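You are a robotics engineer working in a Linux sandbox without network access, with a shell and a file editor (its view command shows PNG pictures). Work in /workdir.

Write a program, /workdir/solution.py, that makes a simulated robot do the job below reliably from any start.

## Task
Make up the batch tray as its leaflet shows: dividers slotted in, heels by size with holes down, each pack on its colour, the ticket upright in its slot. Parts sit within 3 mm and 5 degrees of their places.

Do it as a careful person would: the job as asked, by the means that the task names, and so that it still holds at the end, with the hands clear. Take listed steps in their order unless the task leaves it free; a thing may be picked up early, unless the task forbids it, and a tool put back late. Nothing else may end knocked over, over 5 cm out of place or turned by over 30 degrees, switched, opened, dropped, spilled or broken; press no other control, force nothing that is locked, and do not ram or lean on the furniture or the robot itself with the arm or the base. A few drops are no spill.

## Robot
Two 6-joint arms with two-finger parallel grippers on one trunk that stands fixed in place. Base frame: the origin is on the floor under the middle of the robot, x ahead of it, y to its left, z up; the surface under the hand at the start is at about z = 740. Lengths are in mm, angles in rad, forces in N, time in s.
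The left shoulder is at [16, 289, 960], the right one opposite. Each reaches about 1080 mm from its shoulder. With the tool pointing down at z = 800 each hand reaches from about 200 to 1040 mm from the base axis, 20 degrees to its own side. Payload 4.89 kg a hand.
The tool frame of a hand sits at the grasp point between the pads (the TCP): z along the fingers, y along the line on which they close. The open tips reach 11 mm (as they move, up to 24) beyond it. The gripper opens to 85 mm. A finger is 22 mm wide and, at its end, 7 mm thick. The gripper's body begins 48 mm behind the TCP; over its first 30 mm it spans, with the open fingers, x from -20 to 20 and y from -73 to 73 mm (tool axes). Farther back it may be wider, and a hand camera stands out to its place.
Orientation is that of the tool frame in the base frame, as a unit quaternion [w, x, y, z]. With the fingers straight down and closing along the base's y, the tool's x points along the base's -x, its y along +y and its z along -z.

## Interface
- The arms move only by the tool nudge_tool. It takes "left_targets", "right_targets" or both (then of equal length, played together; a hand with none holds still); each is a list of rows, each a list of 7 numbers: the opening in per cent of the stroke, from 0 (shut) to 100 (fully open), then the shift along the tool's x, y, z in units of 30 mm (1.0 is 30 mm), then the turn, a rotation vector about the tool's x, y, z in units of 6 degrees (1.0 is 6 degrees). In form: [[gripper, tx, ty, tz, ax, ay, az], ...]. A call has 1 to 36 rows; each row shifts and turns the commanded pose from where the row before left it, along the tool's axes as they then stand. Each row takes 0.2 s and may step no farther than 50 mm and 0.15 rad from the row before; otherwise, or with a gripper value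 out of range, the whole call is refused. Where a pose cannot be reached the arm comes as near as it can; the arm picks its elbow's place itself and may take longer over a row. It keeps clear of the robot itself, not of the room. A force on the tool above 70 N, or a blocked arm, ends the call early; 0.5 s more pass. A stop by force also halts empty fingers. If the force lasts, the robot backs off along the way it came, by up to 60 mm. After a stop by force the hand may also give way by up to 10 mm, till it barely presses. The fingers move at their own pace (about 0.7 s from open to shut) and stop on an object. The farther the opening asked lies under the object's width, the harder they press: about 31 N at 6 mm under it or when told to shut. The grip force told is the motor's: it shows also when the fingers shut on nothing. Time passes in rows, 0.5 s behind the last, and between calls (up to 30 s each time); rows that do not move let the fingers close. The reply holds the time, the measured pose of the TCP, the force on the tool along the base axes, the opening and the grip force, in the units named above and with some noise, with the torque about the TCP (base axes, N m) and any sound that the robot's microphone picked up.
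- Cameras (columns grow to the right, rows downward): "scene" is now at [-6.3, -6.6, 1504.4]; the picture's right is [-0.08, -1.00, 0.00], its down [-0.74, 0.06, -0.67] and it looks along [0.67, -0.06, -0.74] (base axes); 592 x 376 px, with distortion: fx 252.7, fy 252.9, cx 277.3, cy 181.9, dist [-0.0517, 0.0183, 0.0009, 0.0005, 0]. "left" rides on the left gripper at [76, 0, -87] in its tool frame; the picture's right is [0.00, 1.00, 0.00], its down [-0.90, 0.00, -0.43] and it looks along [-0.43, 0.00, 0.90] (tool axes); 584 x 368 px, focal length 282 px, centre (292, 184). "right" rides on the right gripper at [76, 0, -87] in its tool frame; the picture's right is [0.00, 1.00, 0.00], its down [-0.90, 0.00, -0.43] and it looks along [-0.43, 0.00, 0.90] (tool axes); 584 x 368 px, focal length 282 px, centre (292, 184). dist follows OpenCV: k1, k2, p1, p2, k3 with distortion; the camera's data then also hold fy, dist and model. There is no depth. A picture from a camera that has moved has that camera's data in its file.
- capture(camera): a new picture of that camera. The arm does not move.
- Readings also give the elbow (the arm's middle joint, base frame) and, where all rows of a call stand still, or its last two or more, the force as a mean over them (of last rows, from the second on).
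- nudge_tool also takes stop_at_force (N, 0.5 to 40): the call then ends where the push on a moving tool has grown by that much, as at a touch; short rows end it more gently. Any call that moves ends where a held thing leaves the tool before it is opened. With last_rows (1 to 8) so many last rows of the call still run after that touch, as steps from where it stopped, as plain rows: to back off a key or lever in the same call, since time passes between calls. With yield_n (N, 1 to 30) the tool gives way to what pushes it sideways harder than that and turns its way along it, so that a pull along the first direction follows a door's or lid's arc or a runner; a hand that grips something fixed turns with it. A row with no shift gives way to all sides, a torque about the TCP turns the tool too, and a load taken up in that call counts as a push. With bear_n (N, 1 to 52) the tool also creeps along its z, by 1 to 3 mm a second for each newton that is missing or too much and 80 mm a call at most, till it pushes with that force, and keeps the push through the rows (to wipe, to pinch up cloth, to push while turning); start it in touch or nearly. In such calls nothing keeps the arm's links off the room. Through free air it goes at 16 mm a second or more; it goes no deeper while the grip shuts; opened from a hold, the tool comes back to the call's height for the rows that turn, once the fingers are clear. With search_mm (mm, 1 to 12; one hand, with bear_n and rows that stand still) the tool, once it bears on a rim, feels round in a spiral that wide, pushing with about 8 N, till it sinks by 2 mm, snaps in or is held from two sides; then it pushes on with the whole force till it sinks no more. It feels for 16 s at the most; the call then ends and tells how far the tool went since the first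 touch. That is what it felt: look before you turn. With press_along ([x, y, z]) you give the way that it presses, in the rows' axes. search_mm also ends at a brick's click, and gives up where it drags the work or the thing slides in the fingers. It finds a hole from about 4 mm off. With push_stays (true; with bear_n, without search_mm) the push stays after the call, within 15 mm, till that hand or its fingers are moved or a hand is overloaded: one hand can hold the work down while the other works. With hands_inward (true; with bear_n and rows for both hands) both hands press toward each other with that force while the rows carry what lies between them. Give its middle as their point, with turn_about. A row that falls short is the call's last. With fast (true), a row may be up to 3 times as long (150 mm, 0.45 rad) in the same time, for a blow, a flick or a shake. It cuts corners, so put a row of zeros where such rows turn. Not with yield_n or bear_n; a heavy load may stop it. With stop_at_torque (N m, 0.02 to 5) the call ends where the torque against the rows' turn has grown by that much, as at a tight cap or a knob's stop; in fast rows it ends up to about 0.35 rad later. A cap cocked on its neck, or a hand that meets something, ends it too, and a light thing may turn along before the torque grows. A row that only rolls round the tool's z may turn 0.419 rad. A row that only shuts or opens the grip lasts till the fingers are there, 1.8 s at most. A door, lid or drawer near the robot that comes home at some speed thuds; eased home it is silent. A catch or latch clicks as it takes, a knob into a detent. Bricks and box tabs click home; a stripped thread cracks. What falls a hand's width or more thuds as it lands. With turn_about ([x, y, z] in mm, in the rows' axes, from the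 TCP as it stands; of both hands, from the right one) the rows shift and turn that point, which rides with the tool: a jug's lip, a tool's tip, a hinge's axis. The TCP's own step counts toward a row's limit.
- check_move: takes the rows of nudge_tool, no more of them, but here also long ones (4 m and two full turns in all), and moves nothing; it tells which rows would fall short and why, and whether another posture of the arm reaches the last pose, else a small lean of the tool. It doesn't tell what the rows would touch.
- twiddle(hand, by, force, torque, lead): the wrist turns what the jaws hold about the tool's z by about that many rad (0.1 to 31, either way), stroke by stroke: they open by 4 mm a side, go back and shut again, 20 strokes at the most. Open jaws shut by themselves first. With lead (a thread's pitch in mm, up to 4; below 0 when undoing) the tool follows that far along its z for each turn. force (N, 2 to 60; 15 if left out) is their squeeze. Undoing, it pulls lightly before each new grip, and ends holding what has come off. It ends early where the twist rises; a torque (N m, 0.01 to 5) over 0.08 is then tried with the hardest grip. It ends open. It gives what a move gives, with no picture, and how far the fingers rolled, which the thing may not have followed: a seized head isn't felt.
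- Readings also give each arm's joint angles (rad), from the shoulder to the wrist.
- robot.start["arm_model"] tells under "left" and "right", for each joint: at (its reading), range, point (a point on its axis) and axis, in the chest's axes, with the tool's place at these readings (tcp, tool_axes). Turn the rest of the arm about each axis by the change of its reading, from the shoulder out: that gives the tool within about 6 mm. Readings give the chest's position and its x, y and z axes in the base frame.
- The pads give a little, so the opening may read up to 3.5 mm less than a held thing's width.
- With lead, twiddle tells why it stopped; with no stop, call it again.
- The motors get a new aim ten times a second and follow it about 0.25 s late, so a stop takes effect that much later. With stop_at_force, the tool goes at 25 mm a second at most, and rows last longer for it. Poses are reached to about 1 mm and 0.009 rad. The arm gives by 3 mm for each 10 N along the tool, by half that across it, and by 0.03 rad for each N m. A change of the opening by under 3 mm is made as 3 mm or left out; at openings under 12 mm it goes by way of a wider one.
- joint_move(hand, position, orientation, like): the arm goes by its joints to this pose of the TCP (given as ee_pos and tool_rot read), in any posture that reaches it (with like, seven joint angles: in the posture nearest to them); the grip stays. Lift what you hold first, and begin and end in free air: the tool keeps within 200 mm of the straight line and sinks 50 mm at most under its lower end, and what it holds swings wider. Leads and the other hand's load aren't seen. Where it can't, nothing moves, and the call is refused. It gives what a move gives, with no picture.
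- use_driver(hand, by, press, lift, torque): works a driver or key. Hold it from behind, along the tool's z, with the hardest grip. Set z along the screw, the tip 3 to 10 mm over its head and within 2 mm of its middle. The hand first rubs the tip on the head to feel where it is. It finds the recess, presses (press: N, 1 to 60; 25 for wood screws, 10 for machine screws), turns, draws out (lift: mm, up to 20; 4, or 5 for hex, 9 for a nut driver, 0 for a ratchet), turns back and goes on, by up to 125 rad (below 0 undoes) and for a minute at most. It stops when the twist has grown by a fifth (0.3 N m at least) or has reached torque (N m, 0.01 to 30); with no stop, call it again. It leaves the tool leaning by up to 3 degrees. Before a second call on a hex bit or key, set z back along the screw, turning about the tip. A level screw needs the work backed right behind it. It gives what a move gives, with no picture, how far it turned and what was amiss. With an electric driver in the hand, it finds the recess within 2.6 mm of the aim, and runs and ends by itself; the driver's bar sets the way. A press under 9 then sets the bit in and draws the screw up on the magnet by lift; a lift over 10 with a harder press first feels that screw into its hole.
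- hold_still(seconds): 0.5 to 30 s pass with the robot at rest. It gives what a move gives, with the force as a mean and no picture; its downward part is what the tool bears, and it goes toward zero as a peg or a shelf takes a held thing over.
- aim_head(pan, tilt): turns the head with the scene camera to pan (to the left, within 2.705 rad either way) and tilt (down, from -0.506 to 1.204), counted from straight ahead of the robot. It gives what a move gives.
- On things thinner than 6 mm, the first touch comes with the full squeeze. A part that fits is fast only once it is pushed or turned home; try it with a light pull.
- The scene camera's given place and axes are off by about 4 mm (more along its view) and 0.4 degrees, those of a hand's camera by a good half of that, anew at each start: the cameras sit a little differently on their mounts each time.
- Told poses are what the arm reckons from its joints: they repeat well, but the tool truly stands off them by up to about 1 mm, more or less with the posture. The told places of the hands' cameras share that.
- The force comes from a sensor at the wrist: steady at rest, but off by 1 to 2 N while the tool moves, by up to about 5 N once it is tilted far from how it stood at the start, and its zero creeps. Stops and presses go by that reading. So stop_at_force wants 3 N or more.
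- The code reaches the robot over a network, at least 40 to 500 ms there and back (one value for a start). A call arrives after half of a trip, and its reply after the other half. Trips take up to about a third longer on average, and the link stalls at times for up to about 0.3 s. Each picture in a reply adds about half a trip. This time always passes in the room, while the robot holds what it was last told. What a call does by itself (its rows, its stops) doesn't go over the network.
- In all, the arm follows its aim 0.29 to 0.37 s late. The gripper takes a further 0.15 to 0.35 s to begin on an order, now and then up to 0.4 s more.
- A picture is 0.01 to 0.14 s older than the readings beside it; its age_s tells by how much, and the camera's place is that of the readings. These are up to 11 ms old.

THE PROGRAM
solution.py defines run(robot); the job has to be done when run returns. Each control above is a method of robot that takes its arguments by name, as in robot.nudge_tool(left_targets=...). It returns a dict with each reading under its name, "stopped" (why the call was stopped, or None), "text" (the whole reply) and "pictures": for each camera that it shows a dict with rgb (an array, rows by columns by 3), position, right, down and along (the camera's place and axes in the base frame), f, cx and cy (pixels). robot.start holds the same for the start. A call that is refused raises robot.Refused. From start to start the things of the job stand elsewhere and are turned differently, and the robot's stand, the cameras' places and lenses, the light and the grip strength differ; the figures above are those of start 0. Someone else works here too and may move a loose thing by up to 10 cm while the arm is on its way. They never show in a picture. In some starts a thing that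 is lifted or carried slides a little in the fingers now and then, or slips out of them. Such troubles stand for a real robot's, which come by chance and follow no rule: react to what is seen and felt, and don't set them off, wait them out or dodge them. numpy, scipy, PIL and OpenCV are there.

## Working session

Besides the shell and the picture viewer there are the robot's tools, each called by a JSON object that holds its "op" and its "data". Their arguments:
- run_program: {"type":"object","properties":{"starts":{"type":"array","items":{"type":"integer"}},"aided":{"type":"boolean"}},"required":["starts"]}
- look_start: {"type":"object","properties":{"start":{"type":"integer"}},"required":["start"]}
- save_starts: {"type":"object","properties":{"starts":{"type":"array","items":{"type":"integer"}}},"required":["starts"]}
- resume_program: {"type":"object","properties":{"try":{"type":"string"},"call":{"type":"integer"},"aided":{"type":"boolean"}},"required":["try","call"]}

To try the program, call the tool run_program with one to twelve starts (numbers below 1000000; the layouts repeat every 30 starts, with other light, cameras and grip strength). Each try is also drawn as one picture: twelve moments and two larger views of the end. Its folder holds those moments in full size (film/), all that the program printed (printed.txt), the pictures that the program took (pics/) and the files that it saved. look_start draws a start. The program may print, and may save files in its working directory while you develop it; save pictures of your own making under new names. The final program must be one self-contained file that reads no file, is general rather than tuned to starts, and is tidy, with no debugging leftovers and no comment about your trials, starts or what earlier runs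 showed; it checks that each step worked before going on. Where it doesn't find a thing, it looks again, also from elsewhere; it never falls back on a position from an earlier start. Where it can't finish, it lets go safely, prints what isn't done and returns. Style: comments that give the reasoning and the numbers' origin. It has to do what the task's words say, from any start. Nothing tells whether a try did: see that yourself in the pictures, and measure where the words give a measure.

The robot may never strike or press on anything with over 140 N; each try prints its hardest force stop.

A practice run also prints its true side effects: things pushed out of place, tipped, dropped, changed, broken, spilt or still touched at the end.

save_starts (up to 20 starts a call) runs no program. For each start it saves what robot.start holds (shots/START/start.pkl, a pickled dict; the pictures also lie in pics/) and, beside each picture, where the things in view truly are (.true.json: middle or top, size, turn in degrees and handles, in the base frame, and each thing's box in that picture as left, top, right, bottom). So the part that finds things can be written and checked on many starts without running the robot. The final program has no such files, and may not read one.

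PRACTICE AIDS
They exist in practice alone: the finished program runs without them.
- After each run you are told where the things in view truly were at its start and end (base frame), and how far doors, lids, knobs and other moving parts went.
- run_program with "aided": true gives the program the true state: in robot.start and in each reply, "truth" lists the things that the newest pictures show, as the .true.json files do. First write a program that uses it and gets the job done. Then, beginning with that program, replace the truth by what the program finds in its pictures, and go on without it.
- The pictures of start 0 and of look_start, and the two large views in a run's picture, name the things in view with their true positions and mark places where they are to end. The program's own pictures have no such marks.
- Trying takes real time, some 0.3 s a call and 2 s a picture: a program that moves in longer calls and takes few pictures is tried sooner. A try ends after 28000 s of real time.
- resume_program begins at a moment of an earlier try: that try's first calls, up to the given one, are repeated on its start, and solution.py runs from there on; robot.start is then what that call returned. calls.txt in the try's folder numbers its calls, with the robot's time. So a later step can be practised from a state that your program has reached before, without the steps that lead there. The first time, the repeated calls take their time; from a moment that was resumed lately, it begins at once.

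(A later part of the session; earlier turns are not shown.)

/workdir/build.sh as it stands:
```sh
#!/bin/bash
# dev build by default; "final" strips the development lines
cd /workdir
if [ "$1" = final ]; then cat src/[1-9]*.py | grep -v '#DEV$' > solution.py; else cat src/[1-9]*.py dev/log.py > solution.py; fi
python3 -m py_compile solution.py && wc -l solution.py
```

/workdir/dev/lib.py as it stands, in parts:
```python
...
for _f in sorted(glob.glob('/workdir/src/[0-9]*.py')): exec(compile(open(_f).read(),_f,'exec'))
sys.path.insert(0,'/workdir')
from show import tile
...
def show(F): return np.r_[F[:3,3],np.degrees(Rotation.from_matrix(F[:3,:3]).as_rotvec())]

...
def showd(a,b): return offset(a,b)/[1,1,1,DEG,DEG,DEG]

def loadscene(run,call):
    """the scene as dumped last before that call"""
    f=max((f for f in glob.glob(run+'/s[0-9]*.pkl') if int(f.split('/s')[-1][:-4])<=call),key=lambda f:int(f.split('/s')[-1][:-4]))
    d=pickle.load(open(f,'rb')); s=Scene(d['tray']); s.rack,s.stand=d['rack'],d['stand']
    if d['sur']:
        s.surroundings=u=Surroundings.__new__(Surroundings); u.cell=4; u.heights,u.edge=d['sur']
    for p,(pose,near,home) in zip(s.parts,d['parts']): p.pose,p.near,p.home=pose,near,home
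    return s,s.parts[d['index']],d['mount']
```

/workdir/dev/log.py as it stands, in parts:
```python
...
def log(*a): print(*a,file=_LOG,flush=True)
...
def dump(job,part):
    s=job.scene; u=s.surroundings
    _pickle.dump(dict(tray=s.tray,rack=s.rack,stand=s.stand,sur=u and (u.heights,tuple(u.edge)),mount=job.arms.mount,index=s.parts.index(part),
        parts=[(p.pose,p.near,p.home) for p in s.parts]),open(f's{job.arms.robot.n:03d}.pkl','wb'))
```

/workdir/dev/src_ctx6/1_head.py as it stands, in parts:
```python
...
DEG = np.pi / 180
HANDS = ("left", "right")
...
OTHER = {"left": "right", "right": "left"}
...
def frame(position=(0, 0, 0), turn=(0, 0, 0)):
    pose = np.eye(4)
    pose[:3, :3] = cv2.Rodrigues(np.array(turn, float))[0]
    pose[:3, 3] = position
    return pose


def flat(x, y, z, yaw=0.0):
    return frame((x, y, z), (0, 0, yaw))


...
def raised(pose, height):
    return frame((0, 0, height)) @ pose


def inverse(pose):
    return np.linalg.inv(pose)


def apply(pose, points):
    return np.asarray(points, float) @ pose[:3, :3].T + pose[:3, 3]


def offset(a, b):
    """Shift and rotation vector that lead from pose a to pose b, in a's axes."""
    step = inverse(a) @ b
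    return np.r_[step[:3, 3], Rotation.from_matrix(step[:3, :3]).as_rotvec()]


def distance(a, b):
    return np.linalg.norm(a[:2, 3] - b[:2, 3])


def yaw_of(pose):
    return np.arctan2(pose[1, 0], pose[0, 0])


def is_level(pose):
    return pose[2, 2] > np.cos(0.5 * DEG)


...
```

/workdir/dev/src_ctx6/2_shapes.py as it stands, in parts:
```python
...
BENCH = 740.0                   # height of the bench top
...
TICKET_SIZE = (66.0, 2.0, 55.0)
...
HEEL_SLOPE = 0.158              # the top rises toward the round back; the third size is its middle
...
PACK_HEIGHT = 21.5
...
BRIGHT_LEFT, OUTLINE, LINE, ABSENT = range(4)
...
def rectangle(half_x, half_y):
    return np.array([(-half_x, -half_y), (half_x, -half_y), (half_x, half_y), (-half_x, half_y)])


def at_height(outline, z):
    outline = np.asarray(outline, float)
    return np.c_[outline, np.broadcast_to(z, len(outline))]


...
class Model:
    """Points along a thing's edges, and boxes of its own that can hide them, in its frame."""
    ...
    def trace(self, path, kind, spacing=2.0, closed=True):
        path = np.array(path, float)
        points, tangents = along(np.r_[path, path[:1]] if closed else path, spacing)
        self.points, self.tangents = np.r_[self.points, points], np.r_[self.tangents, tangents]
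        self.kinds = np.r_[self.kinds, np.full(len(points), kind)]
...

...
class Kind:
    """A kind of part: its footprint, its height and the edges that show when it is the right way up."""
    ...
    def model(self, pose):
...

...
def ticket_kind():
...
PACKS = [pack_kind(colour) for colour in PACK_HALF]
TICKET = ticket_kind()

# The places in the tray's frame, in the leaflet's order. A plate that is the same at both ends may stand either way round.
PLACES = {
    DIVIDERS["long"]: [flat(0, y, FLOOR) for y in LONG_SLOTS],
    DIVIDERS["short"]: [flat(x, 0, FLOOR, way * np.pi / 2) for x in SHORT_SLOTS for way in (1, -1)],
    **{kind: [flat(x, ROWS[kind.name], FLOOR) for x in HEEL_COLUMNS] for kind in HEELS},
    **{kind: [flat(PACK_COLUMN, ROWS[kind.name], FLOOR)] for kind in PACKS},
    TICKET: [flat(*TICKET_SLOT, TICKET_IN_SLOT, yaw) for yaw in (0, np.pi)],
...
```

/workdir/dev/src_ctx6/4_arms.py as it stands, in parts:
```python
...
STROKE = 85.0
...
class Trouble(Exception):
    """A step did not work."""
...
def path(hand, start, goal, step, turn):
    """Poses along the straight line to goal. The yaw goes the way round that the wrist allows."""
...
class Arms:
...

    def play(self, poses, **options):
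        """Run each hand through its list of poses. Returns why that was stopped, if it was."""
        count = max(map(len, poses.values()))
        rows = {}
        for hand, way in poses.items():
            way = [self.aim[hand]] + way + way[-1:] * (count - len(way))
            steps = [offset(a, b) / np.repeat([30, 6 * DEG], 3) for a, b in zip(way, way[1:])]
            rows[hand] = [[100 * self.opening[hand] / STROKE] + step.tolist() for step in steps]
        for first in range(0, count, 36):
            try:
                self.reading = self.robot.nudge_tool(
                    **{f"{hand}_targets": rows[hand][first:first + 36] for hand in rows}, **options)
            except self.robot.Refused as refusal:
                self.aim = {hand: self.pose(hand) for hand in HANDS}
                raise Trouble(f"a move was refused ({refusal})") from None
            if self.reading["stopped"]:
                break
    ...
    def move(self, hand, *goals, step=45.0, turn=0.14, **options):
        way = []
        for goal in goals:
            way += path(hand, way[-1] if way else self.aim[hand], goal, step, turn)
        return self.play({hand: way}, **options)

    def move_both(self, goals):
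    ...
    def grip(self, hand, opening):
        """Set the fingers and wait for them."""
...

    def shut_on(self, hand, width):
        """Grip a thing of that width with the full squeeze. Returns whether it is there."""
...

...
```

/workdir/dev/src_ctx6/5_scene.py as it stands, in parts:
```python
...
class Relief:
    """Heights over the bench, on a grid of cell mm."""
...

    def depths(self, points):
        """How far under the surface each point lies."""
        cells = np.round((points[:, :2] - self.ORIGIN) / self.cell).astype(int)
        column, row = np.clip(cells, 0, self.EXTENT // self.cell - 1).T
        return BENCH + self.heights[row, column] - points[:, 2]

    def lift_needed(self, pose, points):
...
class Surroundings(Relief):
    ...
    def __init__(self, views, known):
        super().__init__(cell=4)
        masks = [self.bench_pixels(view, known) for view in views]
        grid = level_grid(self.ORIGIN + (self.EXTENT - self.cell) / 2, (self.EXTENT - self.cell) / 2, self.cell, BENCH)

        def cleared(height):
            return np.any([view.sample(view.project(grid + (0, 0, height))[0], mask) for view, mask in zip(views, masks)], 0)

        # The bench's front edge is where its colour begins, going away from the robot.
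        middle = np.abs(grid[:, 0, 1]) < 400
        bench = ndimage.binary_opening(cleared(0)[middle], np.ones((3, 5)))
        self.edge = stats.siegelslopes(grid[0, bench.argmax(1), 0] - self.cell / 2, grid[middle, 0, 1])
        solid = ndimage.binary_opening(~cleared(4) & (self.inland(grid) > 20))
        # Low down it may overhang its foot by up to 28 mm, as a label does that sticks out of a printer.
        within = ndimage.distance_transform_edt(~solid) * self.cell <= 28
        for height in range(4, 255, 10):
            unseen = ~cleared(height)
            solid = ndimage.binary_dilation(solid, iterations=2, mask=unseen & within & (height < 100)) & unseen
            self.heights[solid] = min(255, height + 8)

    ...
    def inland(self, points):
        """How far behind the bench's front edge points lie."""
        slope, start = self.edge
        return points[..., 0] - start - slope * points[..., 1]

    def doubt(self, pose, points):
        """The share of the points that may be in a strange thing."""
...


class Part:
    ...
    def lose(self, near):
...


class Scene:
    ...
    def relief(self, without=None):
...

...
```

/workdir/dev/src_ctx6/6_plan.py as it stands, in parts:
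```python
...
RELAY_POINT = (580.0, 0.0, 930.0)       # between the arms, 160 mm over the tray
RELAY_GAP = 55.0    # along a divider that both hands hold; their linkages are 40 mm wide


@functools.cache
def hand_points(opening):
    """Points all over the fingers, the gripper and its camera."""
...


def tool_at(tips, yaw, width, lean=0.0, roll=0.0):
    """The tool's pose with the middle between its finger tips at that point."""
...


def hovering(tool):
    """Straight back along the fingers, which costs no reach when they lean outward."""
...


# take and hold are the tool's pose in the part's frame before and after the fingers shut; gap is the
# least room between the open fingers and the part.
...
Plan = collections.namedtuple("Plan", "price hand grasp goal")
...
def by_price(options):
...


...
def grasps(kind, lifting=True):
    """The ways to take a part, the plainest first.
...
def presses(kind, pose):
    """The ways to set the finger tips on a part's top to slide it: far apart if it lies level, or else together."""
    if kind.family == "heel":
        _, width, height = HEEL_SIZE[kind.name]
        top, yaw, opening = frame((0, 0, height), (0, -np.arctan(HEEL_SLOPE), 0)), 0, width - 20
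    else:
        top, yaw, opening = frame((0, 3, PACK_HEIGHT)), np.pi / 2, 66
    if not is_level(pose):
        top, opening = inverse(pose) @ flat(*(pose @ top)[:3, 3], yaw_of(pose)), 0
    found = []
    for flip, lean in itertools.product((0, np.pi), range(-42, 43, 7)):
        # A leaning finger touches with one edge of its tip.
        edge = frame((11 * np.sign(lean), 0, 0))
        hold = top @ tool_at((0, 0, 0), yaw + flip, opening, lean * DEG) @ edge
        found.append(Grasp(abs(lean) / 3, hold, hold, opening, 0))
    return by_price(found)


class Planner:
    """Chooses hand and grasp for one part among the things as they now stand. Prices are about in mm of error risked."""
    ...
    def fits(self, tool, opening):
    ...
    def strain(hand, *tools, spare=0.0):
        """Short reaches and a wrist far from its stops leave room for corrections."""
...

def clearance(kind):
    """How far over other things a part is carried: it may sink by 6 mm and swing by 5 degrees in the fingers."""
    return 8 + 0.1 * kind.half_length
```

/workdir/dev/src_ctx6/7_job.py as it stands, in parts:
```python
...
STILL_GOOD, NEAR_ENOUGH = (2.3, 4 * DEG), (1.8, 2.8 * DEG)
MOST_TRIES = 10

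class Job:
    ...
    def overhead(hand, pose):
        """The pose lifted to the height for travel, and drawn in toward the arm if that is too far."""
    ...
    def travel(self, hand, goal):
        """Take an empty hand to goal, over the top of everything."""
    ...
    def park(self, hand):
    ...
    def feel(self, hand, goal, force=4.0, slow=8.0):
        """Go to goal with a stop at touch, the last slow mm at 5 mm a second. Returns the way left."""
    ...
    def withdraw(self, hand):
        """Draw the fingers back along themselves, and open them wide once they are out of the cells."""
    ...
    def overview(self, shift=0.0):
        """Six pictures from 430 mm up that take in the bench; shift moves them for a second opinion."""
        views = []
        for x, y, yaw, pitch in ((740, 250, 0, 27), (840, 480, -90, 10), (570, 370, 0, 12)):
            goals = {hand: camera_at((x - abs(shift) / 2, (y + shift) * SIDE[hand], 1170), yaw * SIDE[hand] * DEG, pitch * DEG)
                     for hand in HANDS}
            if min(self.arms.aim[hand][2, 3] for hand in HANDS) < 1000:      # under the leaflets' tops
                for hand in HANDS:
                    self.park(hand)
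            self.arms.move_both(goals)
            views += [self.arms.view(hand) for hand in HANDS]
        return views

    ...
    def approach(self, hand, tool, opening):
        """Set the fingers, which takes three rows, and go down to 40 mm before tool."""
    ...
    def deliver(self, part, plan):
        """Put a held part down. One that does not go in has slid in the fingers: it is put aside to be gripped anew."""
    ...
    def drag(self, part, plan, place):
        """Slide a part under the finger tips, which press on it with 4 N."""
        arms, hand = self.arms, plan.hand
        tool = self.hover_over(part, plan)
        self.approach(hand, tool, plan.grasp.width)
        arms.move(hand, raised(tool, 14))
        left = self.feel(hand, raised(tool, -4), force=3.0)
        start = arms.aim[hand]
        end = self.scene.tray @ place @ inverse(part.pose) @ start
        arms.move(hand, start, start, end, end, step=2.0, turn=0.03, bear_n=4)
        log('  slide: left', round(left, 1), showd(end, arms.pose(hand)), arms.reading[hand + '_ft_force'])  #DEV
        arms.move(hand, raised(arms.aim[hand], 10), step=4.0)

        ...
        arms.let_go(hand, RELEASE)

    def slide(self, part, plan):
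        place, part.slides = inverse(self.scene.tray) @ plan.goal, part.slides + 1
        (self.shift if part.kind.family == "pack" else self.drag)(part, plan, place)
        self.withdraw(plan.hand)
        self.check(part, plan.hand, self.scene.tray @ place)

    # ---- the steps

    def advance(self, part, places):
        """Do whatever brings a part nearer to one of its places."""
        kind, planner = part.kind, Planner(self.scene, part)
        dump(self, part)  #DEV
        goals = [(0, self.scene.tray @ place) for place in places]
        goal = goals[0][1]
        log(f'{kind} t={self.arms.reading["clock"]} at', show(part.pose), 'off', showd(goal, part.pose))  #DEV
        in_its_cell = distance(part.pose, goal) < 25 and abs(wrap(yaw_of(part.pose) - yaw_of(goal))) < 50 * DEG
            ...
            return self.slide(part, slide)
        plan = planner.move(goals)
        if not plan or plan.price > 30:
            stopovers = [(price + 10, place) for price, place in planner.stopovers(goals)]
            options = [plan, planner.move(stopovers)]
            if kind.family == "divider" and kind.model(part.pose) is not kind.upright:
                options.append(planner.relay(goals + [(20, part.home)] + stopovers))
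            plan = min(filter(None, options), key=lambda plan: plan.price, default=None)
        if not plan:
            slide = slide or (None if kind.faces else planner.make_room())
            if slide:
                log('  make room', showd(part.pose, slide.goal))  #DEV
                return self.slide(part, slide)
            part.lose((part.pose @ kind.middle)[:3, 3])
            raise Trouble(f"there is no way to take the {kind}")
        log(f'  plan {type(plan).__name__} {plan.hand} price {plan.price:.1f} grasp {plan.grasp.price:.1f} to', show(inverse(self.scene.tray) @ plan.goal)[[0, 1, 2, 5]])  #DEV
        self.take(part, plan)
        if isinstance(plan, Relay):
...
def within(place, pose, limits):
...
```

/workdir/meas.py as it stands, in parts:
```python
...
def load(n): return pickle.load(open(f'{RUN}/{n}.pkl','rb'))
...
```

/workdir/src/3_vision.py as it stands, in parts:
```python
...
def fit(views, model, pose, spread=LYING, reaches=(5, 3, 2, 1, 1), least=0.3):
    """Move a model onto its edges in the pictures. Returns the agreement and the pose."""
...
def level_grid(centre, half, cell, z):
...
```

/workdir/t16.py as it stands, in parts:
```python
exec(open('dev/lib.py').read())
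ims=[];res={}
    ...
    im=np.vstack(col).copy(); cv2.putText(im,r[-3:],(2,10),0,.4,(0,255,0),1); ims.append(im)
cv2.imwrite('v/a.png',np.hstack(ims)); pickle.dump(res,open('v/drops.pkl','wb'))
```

View /workdir/v/a.png

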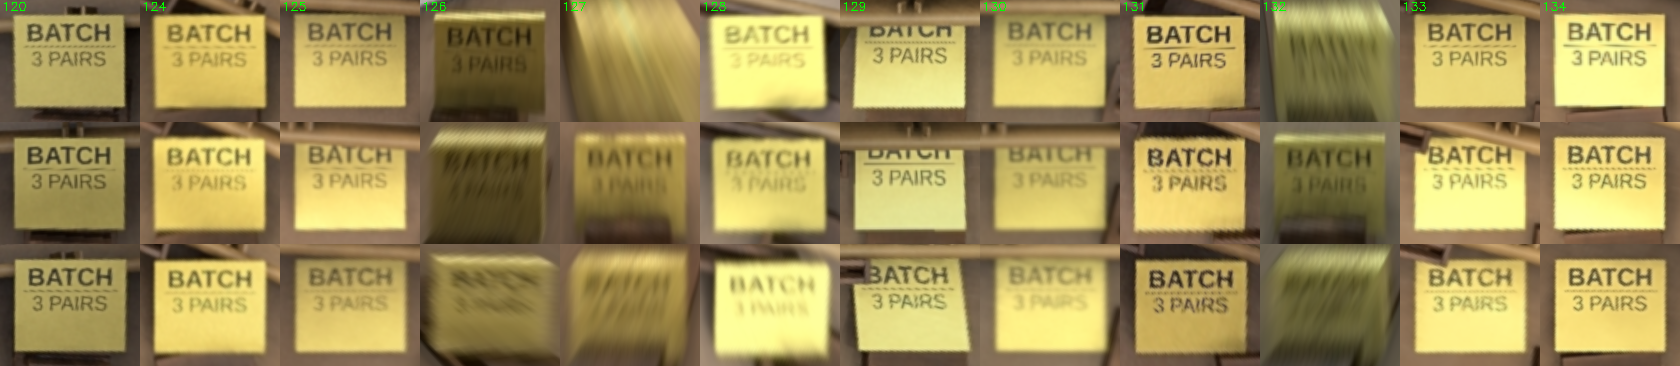

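```bash
cd /workdir && python3 - <<'E'
def sub(p,a,b,n=1):
    s=open(p).read(); assert s.count(a)==n,(p,a,s.count(a)); open(p,'w').write(s.replace(a,b))

# ---- shapes
sub('src/2_shapes.py','''TICKET = ticket_kind()
''','''TICKET = ticket_kind()
# The ticket when it has fallen on a face, with its top toward -y, and the ticket's own frame in that one.
CARD_OUTLINE = rectangle(TICKET_SIZE[0] / 2, TICKET_SIZE[2] / 2)
CARD = Kind("fallen", "ticket", CARD_OUTLINE, TICKET_SIZE[1], Model().trace(at_height(CARD_OUTLINE, TICKET_SIZE[1]), OUTLINE))
TICKET_ON_CARD = frame((0, TICKET_SIZE[2] / 2, TICKET_SIZE[1] / 2), (np.pi / 2, 0, 0))
''')

# ---- arms
sub('src/4_arms.py','''        rows = {}
        for hand, way in poses.items():
            way = [self.aim[hand]] + way + way[-1:] * (count - len(way))
            steps = [offset(a, b) / np.repeat([30, 6 * DEG], 3) for a, b in zip(way, way[1:])]
            rows[hand] = [[100 * self.opening[hand] / STROKE] + step.tolist() for step in steps]
''','''        rows = {hand: self.rows(hand, way + way[-1:] * (count - len(way))) for hand, way in poses.items()}
''')
sub('src/4_arms.py','''    def play(self, poses, **options):
''','''    def rows(self, hand, way):
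        steps = [offset(a, b) / np.repeat([30, 6 * DEG], 3) for a, b in zip([self.aim[hand]] + way, way)]
        return [[100 * self.opening[hand] / STROKE] + step.tolist() for step in steps]

    def way_through(self, hand, goals, step, turn):
        return [pose for start, goal in zip((self.aim[hand],) + goals, goals) for pose in path(hand, start, goal, step, turn)]

    def reaches(self, hand, *goals):
        """Ask the robot, which also knows where an arm would meet the trunk."""
        rows = self.rows(hand, self.way_through(hand, goals, 150.0, 0.4))
        return "every row is in reach" in self.robot.check_move(**{f"{hand}_targets": rows})["text"]

    def play(self, poses, **options):
''')
sub('src/4_arms.py','''        way = []
        for goal in goals:
            way += path(hand, way[-1] if way else self.aim[hand], goal, step, turn)
        return self.play({hand: way}, **options)
''','''        return self.play({hand: self.way_through(hand, goals, step, turn)}, **options)
''')

# ---- scene
sub('src/5_scene.py','''    def depths(self, points):
        """How far under the surface each point lies."""
        cells = np.round((points[:, :2] - self.ORIGIN) / self.cell).astype(int)
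        column, row = np.clip(cells, 0, self.EXTENT // self.cell - 1).T
        return BENCH + self.heights[row, column] - points[:, 2]
''','''    def cells(self, points):
        cells = np.clip(np.round((points[..., :2] - self.ORIGIN) / self.cell).astype(int), 0, self.EXTENT // self.cell - 1)
        return cells[..., 1], cells[..., 0]

    def depths(self, points):
        """How far under the surface each point lies."""
        return BENCH + self.heights[self.cells(points)] - points[:, 2]
''')
sub('src/5_scene.py','''        self.edge = stats.siegelslopes(grid[0, bench.argmax(1), 0] - self.cell / 2, grid[middle, 0, 1])
''','''        slope, start = stats.siegelslopes(grid[0, bench.argmax(1), 0] - self.cell / 2, grid[middle, 0, 1])
        _, self.edge = fit(views, Model().trace([(0, -500, 0), (0, 500, 0)], OUTLINE, 5.0, closed=False),
                           flat(start, 0, BENCH, -slope), spread=(10, 0, 0, 0, 0, 0.01), reaches=(8, 6, 4, 3, 2, 1))
        log('edge', start, slope, _, show(self.edge))  #DEV
        self.brink = self.inland(grid) < -20        # the cells that are well beyond it
''')
sub('src/5_scene.py','''        slope, start = self.edge
        return points[..., 0] - start - slope * points[..., 1]
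''','''        return apply(inverse(self.edge), points)[..., 0]
''')

# ---- planning
sub('src/6_plan.py','''RELAY_GAP = 55.0    # along a divider that both hands hold; their linkages are 40 mm wide
''','''RELAY_GAP = 55.0    # along a divider that both hands hold; their linkages are 40 mm wide
# To scoop the fallen ticket up, the open fingers come at 45 degrees and this far below their grasp: the
# upper one then passes 7 mm over it, and the lower one 5 mm under its overhanging top.
SCOOP_OPENING, SCOOP_DROP = 42, 34.0
''')
sub('src/6_plan.py','''# take and hold are''','''def scooping(card, grasp):
    """The tool's pose with the fallen ticket in its grasp, once that is tipped up about its foot."""
    return card @ TICKET_ON_CARD @ frame(turn=(-np.pi / 4, 0, 0)) @ grasp.hold


# take and hold are''')
sub('src/6_plan.py','''        top, yaw, opening = frame((0, 0, height), (0, -np.arctan(HEEL_SLOPE), 0)), 0, width - 20
    else:
        top, yaw, opening = frame((0, 3, PACK_HEIGHT)), np.pi / 2, 66
''','''        top, yaws, opening = frame((0, 0, height), (0, -np.arctan(HEEL_SLOPE), 0)), (0, 180), width - 20
    else:
        top, yaws, opening = frame((0, 0, kind.height)), (0, 90, 180, 270), 26
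''')
sub('src/6_plan.py','''    for flip, lean in itertools.product((0, np.pi), range(-42, 43, 7)):
''','''    for yaw, lean in itertools.product(yaws, range(-42, 43, 7)):
''')
sub('src/6_plan.py','''tool_at((0, 0, 0), yaw + flip, opening, lean * DEG)''','''tool_at((0, 0, 0), yaw * DEG, opening, lean * DEG)''')
sub('src/6_plan.py','''

def clearance(kind):''','''

class CardPlanner(Planner):
    """Finds the fallen ticket a way to the bench's front edge, and a grasp there."""

    def __init__(self, scene, card):
        super().__init__(scene, card)
        # The toll for sliding it by one cell is 1, and 1 more for each cell of it that is in another thing.
        surroundings = scene.surroundings
        self.cell, self.cells = surroundings.cell, surroundings.cells
        blocked = (self.relief.heights[::self.cell, ::self.cell] > 0) | (surroundings.heights > 0) | surroundings.brink
        outline = (at_height(CARD_OUTLINE, 0) @ card.pose[:3, :3].T)[:, :2] / self.cell + 15
        footprint = cv2.fillConvexPoly(np.zeros((31, 31), np.float32), np.round(outline).astype(np.int32), 1)
        self.tolls = 1 + cv2.filter2D(blocked.astype(np.float32), -1, cv2.GaussianBlur(footprint, (0, 0), 1.5))

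    def tolls_to(self, point):
        """From each cell, the sum of the tolls on the cheapest way to point."""
        total = np.full_like(self.tolls, 1e9)
        total[self.cells(point)] = 0
        for _ in range(max(total.shape)):
            total = np.minimum(total, cv2.erode(total, None) + self.tolls)
        return total

    def touches(self, points):
        return self.relief.depths(points).max() > -0.5 or self.scene.surroundings.doubt(frame(), points) > 0

    def straight_slide(self, goal, freely):
        """A slide on which the hand meets nothing, and if freely, neither does the ticket; or None."""
        for price, hand, press in self.holds:
            start, end = self.part.pose @ press.hold, goal @ press.hold
            if self.strain(hand, end, hovering(end), spare=4) < np.inf:
                dared, top = self.doubt(start, press.width), apply(inverse(press.hold), CARD.upright.points)
                if all(self.strain(hand, tool) < np.inf and self.fits(tool, press.width)
                       and self.doubt(tool, press.width) <= dared and not (freely and self.touches(apply(tool, top)))
                       for tool in path(hand, start, end, 12.0, 0.15)):
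                    return Plan(price, hand, press, goal)
        return None

    def toward(self, place):
        """The next slide on the way to place: 250 mm at most, or 60 while the ticket still rests on other things."""
        pose = self.part.pose
        level = pose[2, 3] < BENCH + 1
        if level and distance(pose, place) < 250 and (plan := self.straight_slide(place, freely=True)):
            return plan
        ways = np.arange(0, 360, 10) * DEG
        lengths = np.arange(self.cell, 250 if level else 60, self.cell)
        shifts = np.c_[np.cos(ways), np.sin(ways), 0 * ways][:, None] * lengths[:, None]
        cells = self.cells(pose[:3, 3] + shifts)
        # Way made now counts half, so that the slides are few and long.
        totals = np.cumsum(self.tolls[cells] - 0.5, 1) + self.tolls_to(self.turning_point(place))[cells]
        plans = (self.straight_slide(frame(shift) @ pose, freely=False)
                 for shift in shifts.reshape(-1, 3)[np.argsort(totals, None)[:200:4]])
        return next(filter(None, plans), None)

    @staticmethod
    def turning_point(place):
        return place[:3, 3] + (40, 0, 0)

    def can_scoop(self, place, plan, spare):
        """Whether all of the hand that comes lower than the ticket stays that far out from the bench's edge."""
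        tool = scooping(place, plan.grasp)
        low = raised(tool, -SCOOP_DROP)
        points = apply(low, hand_points(SCOOP_OPENING))
        return (self.scene.surroundings.inland(points[self.relief.depths(points) > -3]).max() < -spare
                and self.strain(plan.hand, tool, low, hovering(low)) < np.inf)

    def scoops(self, goals):
        """Places over the edge, each with a plan from there to one of goals. The farther in its middle, the safer it lies."""
        plans = [self.onward(hand, grasp, goals, grasp.price) for grasp, hand in itertools.product(grasps(TICKET), HANDS)
                 if np.allclose(grasp.take, grasp.hold)]
        plans, tolls = by_price(filter(None, plans))[:24], self.tolls_to(self.part.pose[:3, 3])
        disc, found = level_grid((0, 0), 48, self.cell, 1).reshape(-1, 3), []
        for inland, y, yaw in itertools.product((14, 11, 8), range(-450, 451, 30), (-135, -112, -90, -68, -45)):
            place = self.scene.surroundings.edge @ flat(inland, y, 0, yaw * DEG)
            if not self.touches(self.turning_point(place) + disc):
                price = tolls[self.cells(self.turning_point(place))] / 5 - 2 * inland
                found += [(price + plan.price, place, plan) for plan in plans]
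        return ((place, plan) for _, place, plan in by_price(found) if self.can_scoop(place, plan, spare=5))


def clearance(kind):''')

# ---- job
sub('src/7_job.py','(570, 370, 0, 12)','(545, 370, 0, 12)')
sub('src/7_job.py','MOST_TRIES = 10','MOST_TRIES = 12')
sub('src/7_job.py','''        arms.move(hand, start, start, end, end, step=2.0, turn=0.03, bear_n=4)
''','''        pace = 4 if part.kind is CARD and is_level(part.pose) else 1        # it has far to go
        arms.move(hand, start, start, end, end, step=2.0 * pace, turn=0.03 * pace, bear_n=4, press_along=(-start[2, :3]).tolist())
''')
sub('src/7_job.py','''    # ---- the steps
''','''    # ---- a ticket that has fallen on its face

    def scoop(self, card, plan):
        """Reach under the ticket's overhanging top, tip it up and grip it."""
        arms, hand = self.arms, plan.hand
        tool = scooping(card.pose, plan.grasp)
        low = raised(tool, -SCOOP_DROP)
        self.park(OTHER[hand])
        self.travel(hand, hovering(low))
        self.approach(hand, low, SCOOP_OPENING)
        there = self.feel(hand, low) < 2
        log('  under', there, showd(low, arms.pose(hand)))  #DEV
        if there:
            arms.move(hand, tool, step=4.0)
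        if not (there and arms.shut_on(hand, plan.grasp.width)):
            arms.grip(hand, SCOOP_OPENING)
            self.withdraw(hand)
            raise Trouble("the fingers did not get under the ticket")
        arms.move(hand, raised(tool, 20), step=6.0)

    def rescue(self, part, goals):
        """It cannot be pinched off the bench. So it is slid part way over the front edge and taken by its faces there."""
        card = Part(CARD)
        card.pose = part.pose @ flat(0, 0, 0, np.pi * (part.pose[2, 1] < 0)) @ inverse(TICKET_ON_CARD)
        part.lose(card.pose[:3, 3])
        # On the bench its corners come out up to 3 mm off; the lowest thing for it to rest on is 8 mm high.
        level = apply(card.pose, CARD.body)[:, 2].max() < BENCH + 6
        if level:
            card.pose = flat(*card.pose[:2, 3], BENCH, yaw_of(card.pose))
        for hand in HANDS:
            self.park(hand)
        for place, onward in itertools.islice(CardPlanner(self.scene, card).scoops(goals), 60):
            start = hovering(raised(scooping(place, onward.grasp), -SCOOP_DROP))
            if self.arms.reaches(onward.hand, self.overhead(onward.hand, start), start, scooping(place, onward.grasp)):
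                break
        else:
            raise Trouble("there is no place to take the fallen ticket")
        log('  rescue at', show(place), onward.hand, onward.price, show(onward.grasp.hold))  #DEV
        for _ in range(MOST_TRIES):
            planner = CardPlanner(self.scene, card)
            if level and within(place, card.pose, (8, 8 * DEG)) and planner.can_scoop(card.pose, onward, spare=2.5):
                self.scoop(card, onward)
                return self.deliver(part, onward)
            plan = planner.toward(place)
            if not plan:
                break
            log('  leg', plan.hand, round(plan.price, 1), show(card.pose), '->', show(plan.goal))  #DEV
            part.lose(plan.goal[:3, 3])
            if not level:       # it comes down on the way, and has to be looked for
                self.drag(card, plan, inverse(self.scene.tray) @ plan.goal)
                return self.withdraw(plan.hand)
            self.slide(card, plan)
        raise Trouble("the fallen ticket could not be slid to the bench's edge")

    # ---- the steps
''')
sub('src/7_job.py','''        if not plan:
            slide = slide or''','''        if not plan and kind is TICKET and kind.model(part.pose) is not kind.upright:
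            return self.rescue(part, goals)
        if not plan:
            slide = slide or''')
sub('dev/log.py','tuple(u.edge)','u.edge')
sub('dev/lib.py','''u.heights,u.edge=d['sur']
''','''u.heights,u.edge=d['sur']
        if np.size(u.edge)==2: u.edge=flat(u.edge[1],0,BENCH,-u.edge[0])
        u.brink=u.inland(level_grid(u.ORIGIN + (u.EXTENT - 4) / 2, (u.EXTENT - 4) / 2, 4, BENCH))<-20
''')
sub('dev/lib.py','sys.path.insert','def log(*a): pass\nsys.path.insert')
E
./build.sh
cat > t24.py <<'E'
exec(open('dev/lib.py').read())
res=pickle.load(open('v/drops.pkl','rb')); ims=[]
for r,p in res.items():
    sc,part,mounts=loadscene(r,999); t0=time.time()
    for kind,places in PLACES.items():
        ps=[q for q in sc.parts if q.kind is kind]
        for i,q in enumerate(ps): q.pose=sc.tray@places[i*len(places)//len(ps)]
    part.pose=p; goals=[(0,sc.tray@pl) for pl in PLACES[TICKET]]
    plan=Planner(sc,part).move(goals)
    print(r[-3:],'direct',plan and (plan.hand,round(plan.price,1),round(plan.grasp.price,1)),'%.0fs'%(time.time()-t0),end=' ')
    if TICKET.model(p) is TICKET.upright: print(); continue
    card=Part(CARD); card.pose=p@flat(0,0,0,np.pi*(p[2,1]<0))@inverse(TICKET_ON_CARD); part.pose=None
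    level=apply(card.pose,CARD.body)[:,2].max()<BENCH+6
    if level: card.pose=flat(*card.pose[:2,3],BENCH,yaw_of(card.pose))
    t0=time.time(); P=CardPlanner(sc,card); place,on=next(P.scoops(goals),(None,None))
    if place is None: print('NO PLACE'); continue
    print('place',show(place)[[0,1,5]],'inland %.0f'%sc.surroundings.inland(place[:3,3]),on.hand,'%.1f'%on.price,'%.0fs'%(time.time()-t0),end=' | ')
    im=np.clip(np.maximum(P.relief.heights[::2,::2],cv2.resize(sc.surroundings.heights,None,fx=2,fy=2,interpolation=0)).astype(int)*5,0,200).astype(np.uint8); im=cv2.cvtColor(im,cv2.COLOR_GRAY2BGR)
    px=lambda pts:np.round((pts[...,:2]-Relief.ORIGIN)/2).astype(np.int32)
    cv2.polylines(im,[px(apply(sc.surroundings.edge,[(0,-700,0),(0,700,0)]))],False,(255,0,0))
    for k in range(8):
        cv2.polylines(im,[px(apply(card.pose,at_height(CARD_OUTLINE,0)))],True,(0,255,255))
        if distance(card.pose,place)<1: break
        t0=time.time(); plan=CardPlanner(sc,card).toward(place)
        if not plan: print('STUCK',len(CardPlanner(sc,card).holds),end=' '); break
        print(plan.hand[0],'%.0f %.0fmm %.0fs'%(plan.price,distance(card.pose,plan.goal),time.time()-t0),end='; ')
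        cv2.line(im,tuple(px(card.pose[:3,3]).tolist()),tuple(px(plan.goal[:3,3]).tolist()),(0,0,255))
        card.pose=flat(*plan.goal[:2,3],BENCH,yaw_of(plan.goal))
    print(); im=im[130:530,70:450].copy(); cv2.putText(im,r[-3:],(2,12),0,.5,(0,255,0),1); ims.append(im)
ims+=[0*ims[0]]*(10-len(ims))
cv2.imwrite('v/a.png',np.vstack([np.hstack(ims[:5]),np.hstack(ims[5:10])]))
E
python3 t24.py
```

```text
2095 solution.py
120 direct None 0s place [461. 300. -90.] inland 11 right 2.9 0s | l 3 32mm 0s; l 3 4mm 0s; l 12 4mm 0s; l 11 8mm 0s; l 11 4mm 0s; l 11 44mm 0s; l 9 156mm 0s; l 9 248mm 0s; 
124 direct None 0s place [ 461. -450.  -45.] inland 11 right 6.5 0s | r 9 40mm 0s; r 9 32mm 0s; r 9 100mm 0s; r 9 248mm 0s; r 2 189mm 0s; 
125 direct None 0s place [ 461. -180.  -90.] inland 11 right 3.0 1s | l 3 16mm 0s; l 9 156mm 0s; r 9 92mm 0s; r 2 248mm 0s; r 2 103mm 0s; 
126 direct ('right', np.float64(11.2), 4.7) 0s 
127 direct ('left', np.float64(19.9), 14.0) 1s 
128 direct None 0s place [ 561. -420. -135.] inland 11 right 6.9 0s | r 7 8mm 0s; STUCK 0 
129 direct None 0s place [ 561. -300.  -90.] inland 11 right 3.3 0s | l 5 4mm 0s; l 5 4mm 0s; l 5 4mm 0s; l 5 4mm 0s; l 7 4mm 0s; l 7 4mm 0s; l 7 4mm 0s; l 7 8mm 0s; 
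130 direct None 0s place [ 509. -450. -135.] inland 11 right 6.7 0s | r 7 56mm 0s; r 7 164mm 0s; r 3 240mm 0s; r 2 206mm 0s; 
131 direct None 0s place [ 461. -180.  -90.] inland 11 right 3.0 1s | r 7 56mm 0s; r 7 120mm 0s; r 2 248mm 0s; r 2 198mm 0s; 
132 direct ('left', np.float64(6.4), 0.0) 0s 
133 direct None 0s place [ 461. -450.  -90.] inland 11 left 3.2 0s | r 7 124mm 0s; r 7 240mm 0s; r 2 208mm 0s; r 1 53mm 0s; 
134 direct None 0s place [ 461. -180.  -90.] inland 11 right 3.0 1s | r 3 20mm 0s; r 3 132mm 0s; r 3 248mm 0s; r 2 216mm 0s; 
```

View /workdir/v/a.png

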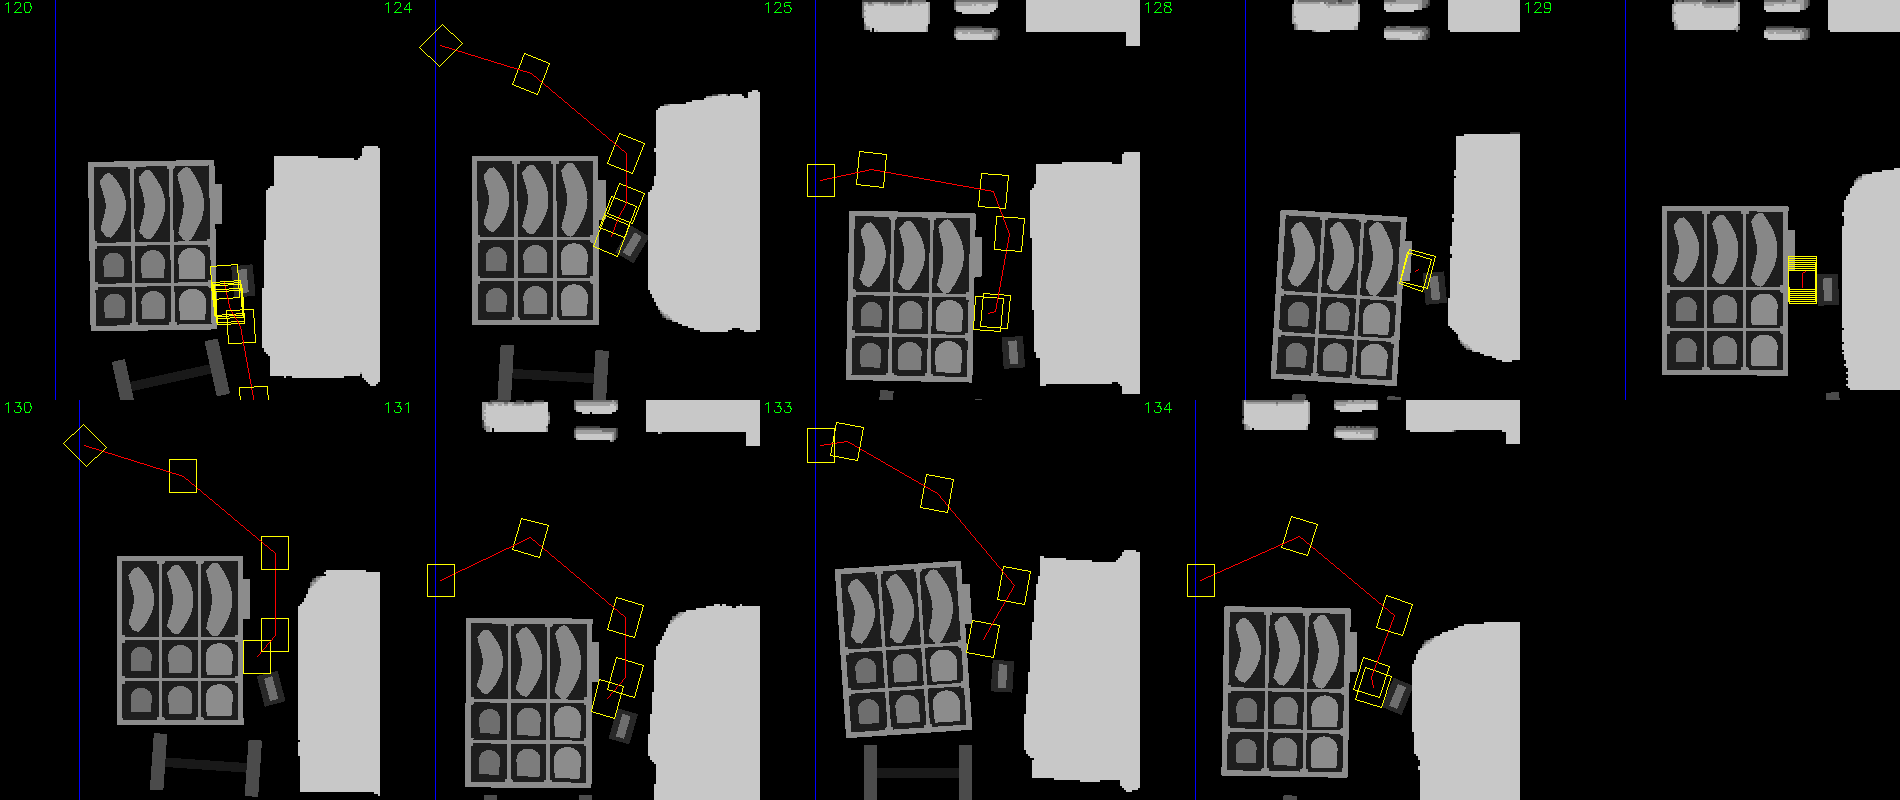

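```bash
cd /workdir && cat > dev/sub.py <<'E'
def sub(p,a,b,n=1):
    p='/workdir/'+p; s=open(p).read(); assert s.count(a)==n,(p,a,s.count(a)); open(p,'w').write(s.replace(a,b))
E
python3 - <<'E'
exec(open('dev/sub.py').read())
sub('src/6_plan.py','''        # Way made now counts half, so that the slides are few and long.
        totals = np.cumsum(self.tolls[cells] - 0.5, 1) + self.tolls_to(self.turning_point(place))[cells]
        plans = (self.straight_slide(frame(shift) @ pose, freely=False)
                 for shift in shifts.reshape(-1, 3)[np.argsort(totals, None)[:200:4]])
''','''        # Way made now is counted cheaper, and none under 24 mm is tried, so that the slides are few and long.
        totals = np.cumsum(0.8 * self.tolls[cells] - 0.3, 1) + self.tolls_to(self.turning_point(place))[cells]
        plans = (self.straight_slide(frame(shift) @ pose, freely=False)
                 for shift in shifts[:, 5:].reshape(-1, 3)[np.argsort(totals[:, 5:], None)[:200:4]])
''')
sub('src/6_plan.py','(0, 90, 180, 270), 26','range(0, 360, 45), 26')
sub('src/6_plan.py','/ 5 - 2 * inland','/ 5 + abs(y) / 60 - 2 * inland')
E
python3 t24.py
```

```text
120 direct None 0s place [461. 270. -90.] inland 11 right 2.9 0s | l 7 56mm 0s; l 9 196mm 0s; l 5 240mm 0s; l 2 210mm 0s; 
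124 direct None 0s place [ 461. -300. -135.] inland 11 right 6.5 0s | r 9 40mm 0s; r 9 32mm 0s; r 9 100mm 0s; r 9 248mm 0s; r 2 203mm 0s; 
125 direct None 0s place [ 461. -180.  -90.] inland 11 right 3.0 0s | l 5 28mm 0s; l 9 112mm 0s; r 9 100mm 0s; r 7 248mm 0s; r 2 166mm 0s; 
126 direct ('right', np.float64(11.2), 4.7) 0s 
127 direct ('left', np.float64(19.9), 14.0) 1s 
128 direct None 0s place [ 561. -180. -135.] inland 11 right 6.9 0s | r 12 48mm 0s; r 12 92mm 0s; r 9 248mm 0s; r 2 161mm 0s; 
129 direct None 0s place [ 561. -180.  -90.] inland 11 right 3.3 0s | r 8 56mm 0s; r 10 112mm 0s; r 8 248mm 0s; r 2 221mm 0s; 
130 direct None 0s place [ 509. -300. -135.] inland 11 right 6.7 0s | r 7 56mm 0s; r 7 164mm 0s; r 3 240mm 0s; r 2 215mm 0s; 
131 direct None 0s place [ 461. -180.  -90.] inland 11 right 3.0 0s | r 7 56mm 0s; r 7 120mm 0s; r 2 240mm 0s; r 2 202mm 0s; 
132 direct ('left', np.float64(6.4), 0.0) 0s 
133 direct None 0s place [ 461. -270.  -90.] inland 11 left 3.2 0s | r 7 124mm 0s; r 7 240mm 0s; r 2 247mm 0s; 
134 direct None 0s place [ 461. -180.  -90.] inland 11 right 3.0 0s | r 3 24mm 0s; r 7 112mm 0s; r 3 244mm 0s; r 2 188mm 0s; r 1 70mm 0s; 
```

View /workdir/v/a.png

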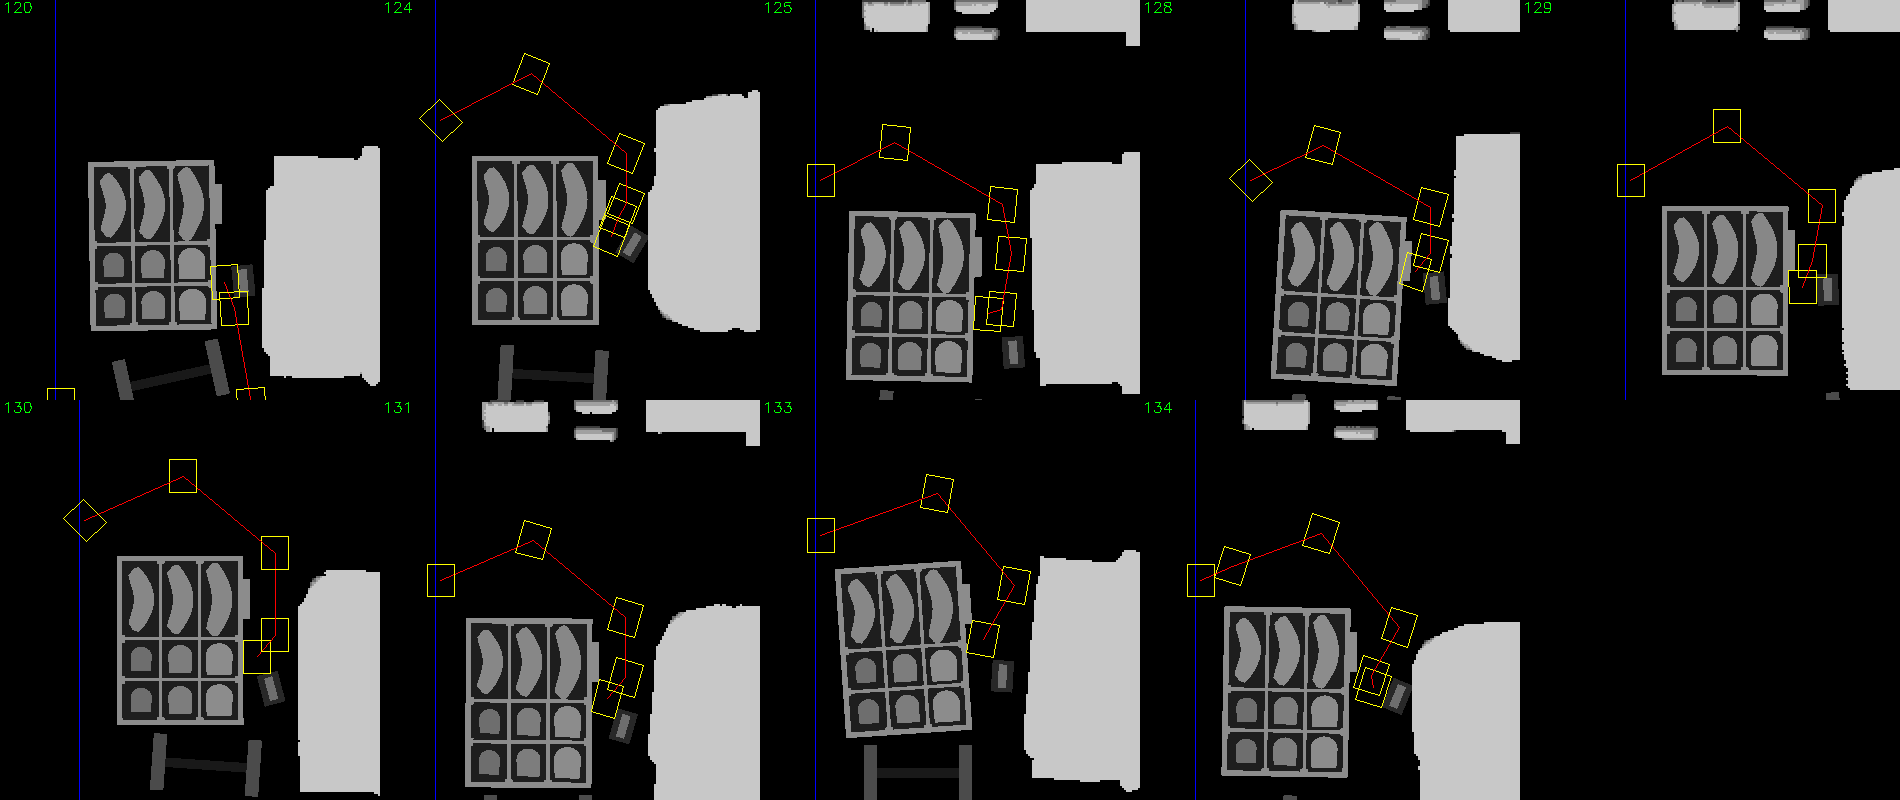

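```bash
cd /workdir && sed -i "s/^ONLY=.*/ONLY=('divider','heel','pack','ticket')/; s/^LOOK_ONLY=.*/LOOK_ONLY=False/" dev/drop.py && ./build.sh && cat dev/drop.py >> solution.py
```

```text
2095 solution.py
```

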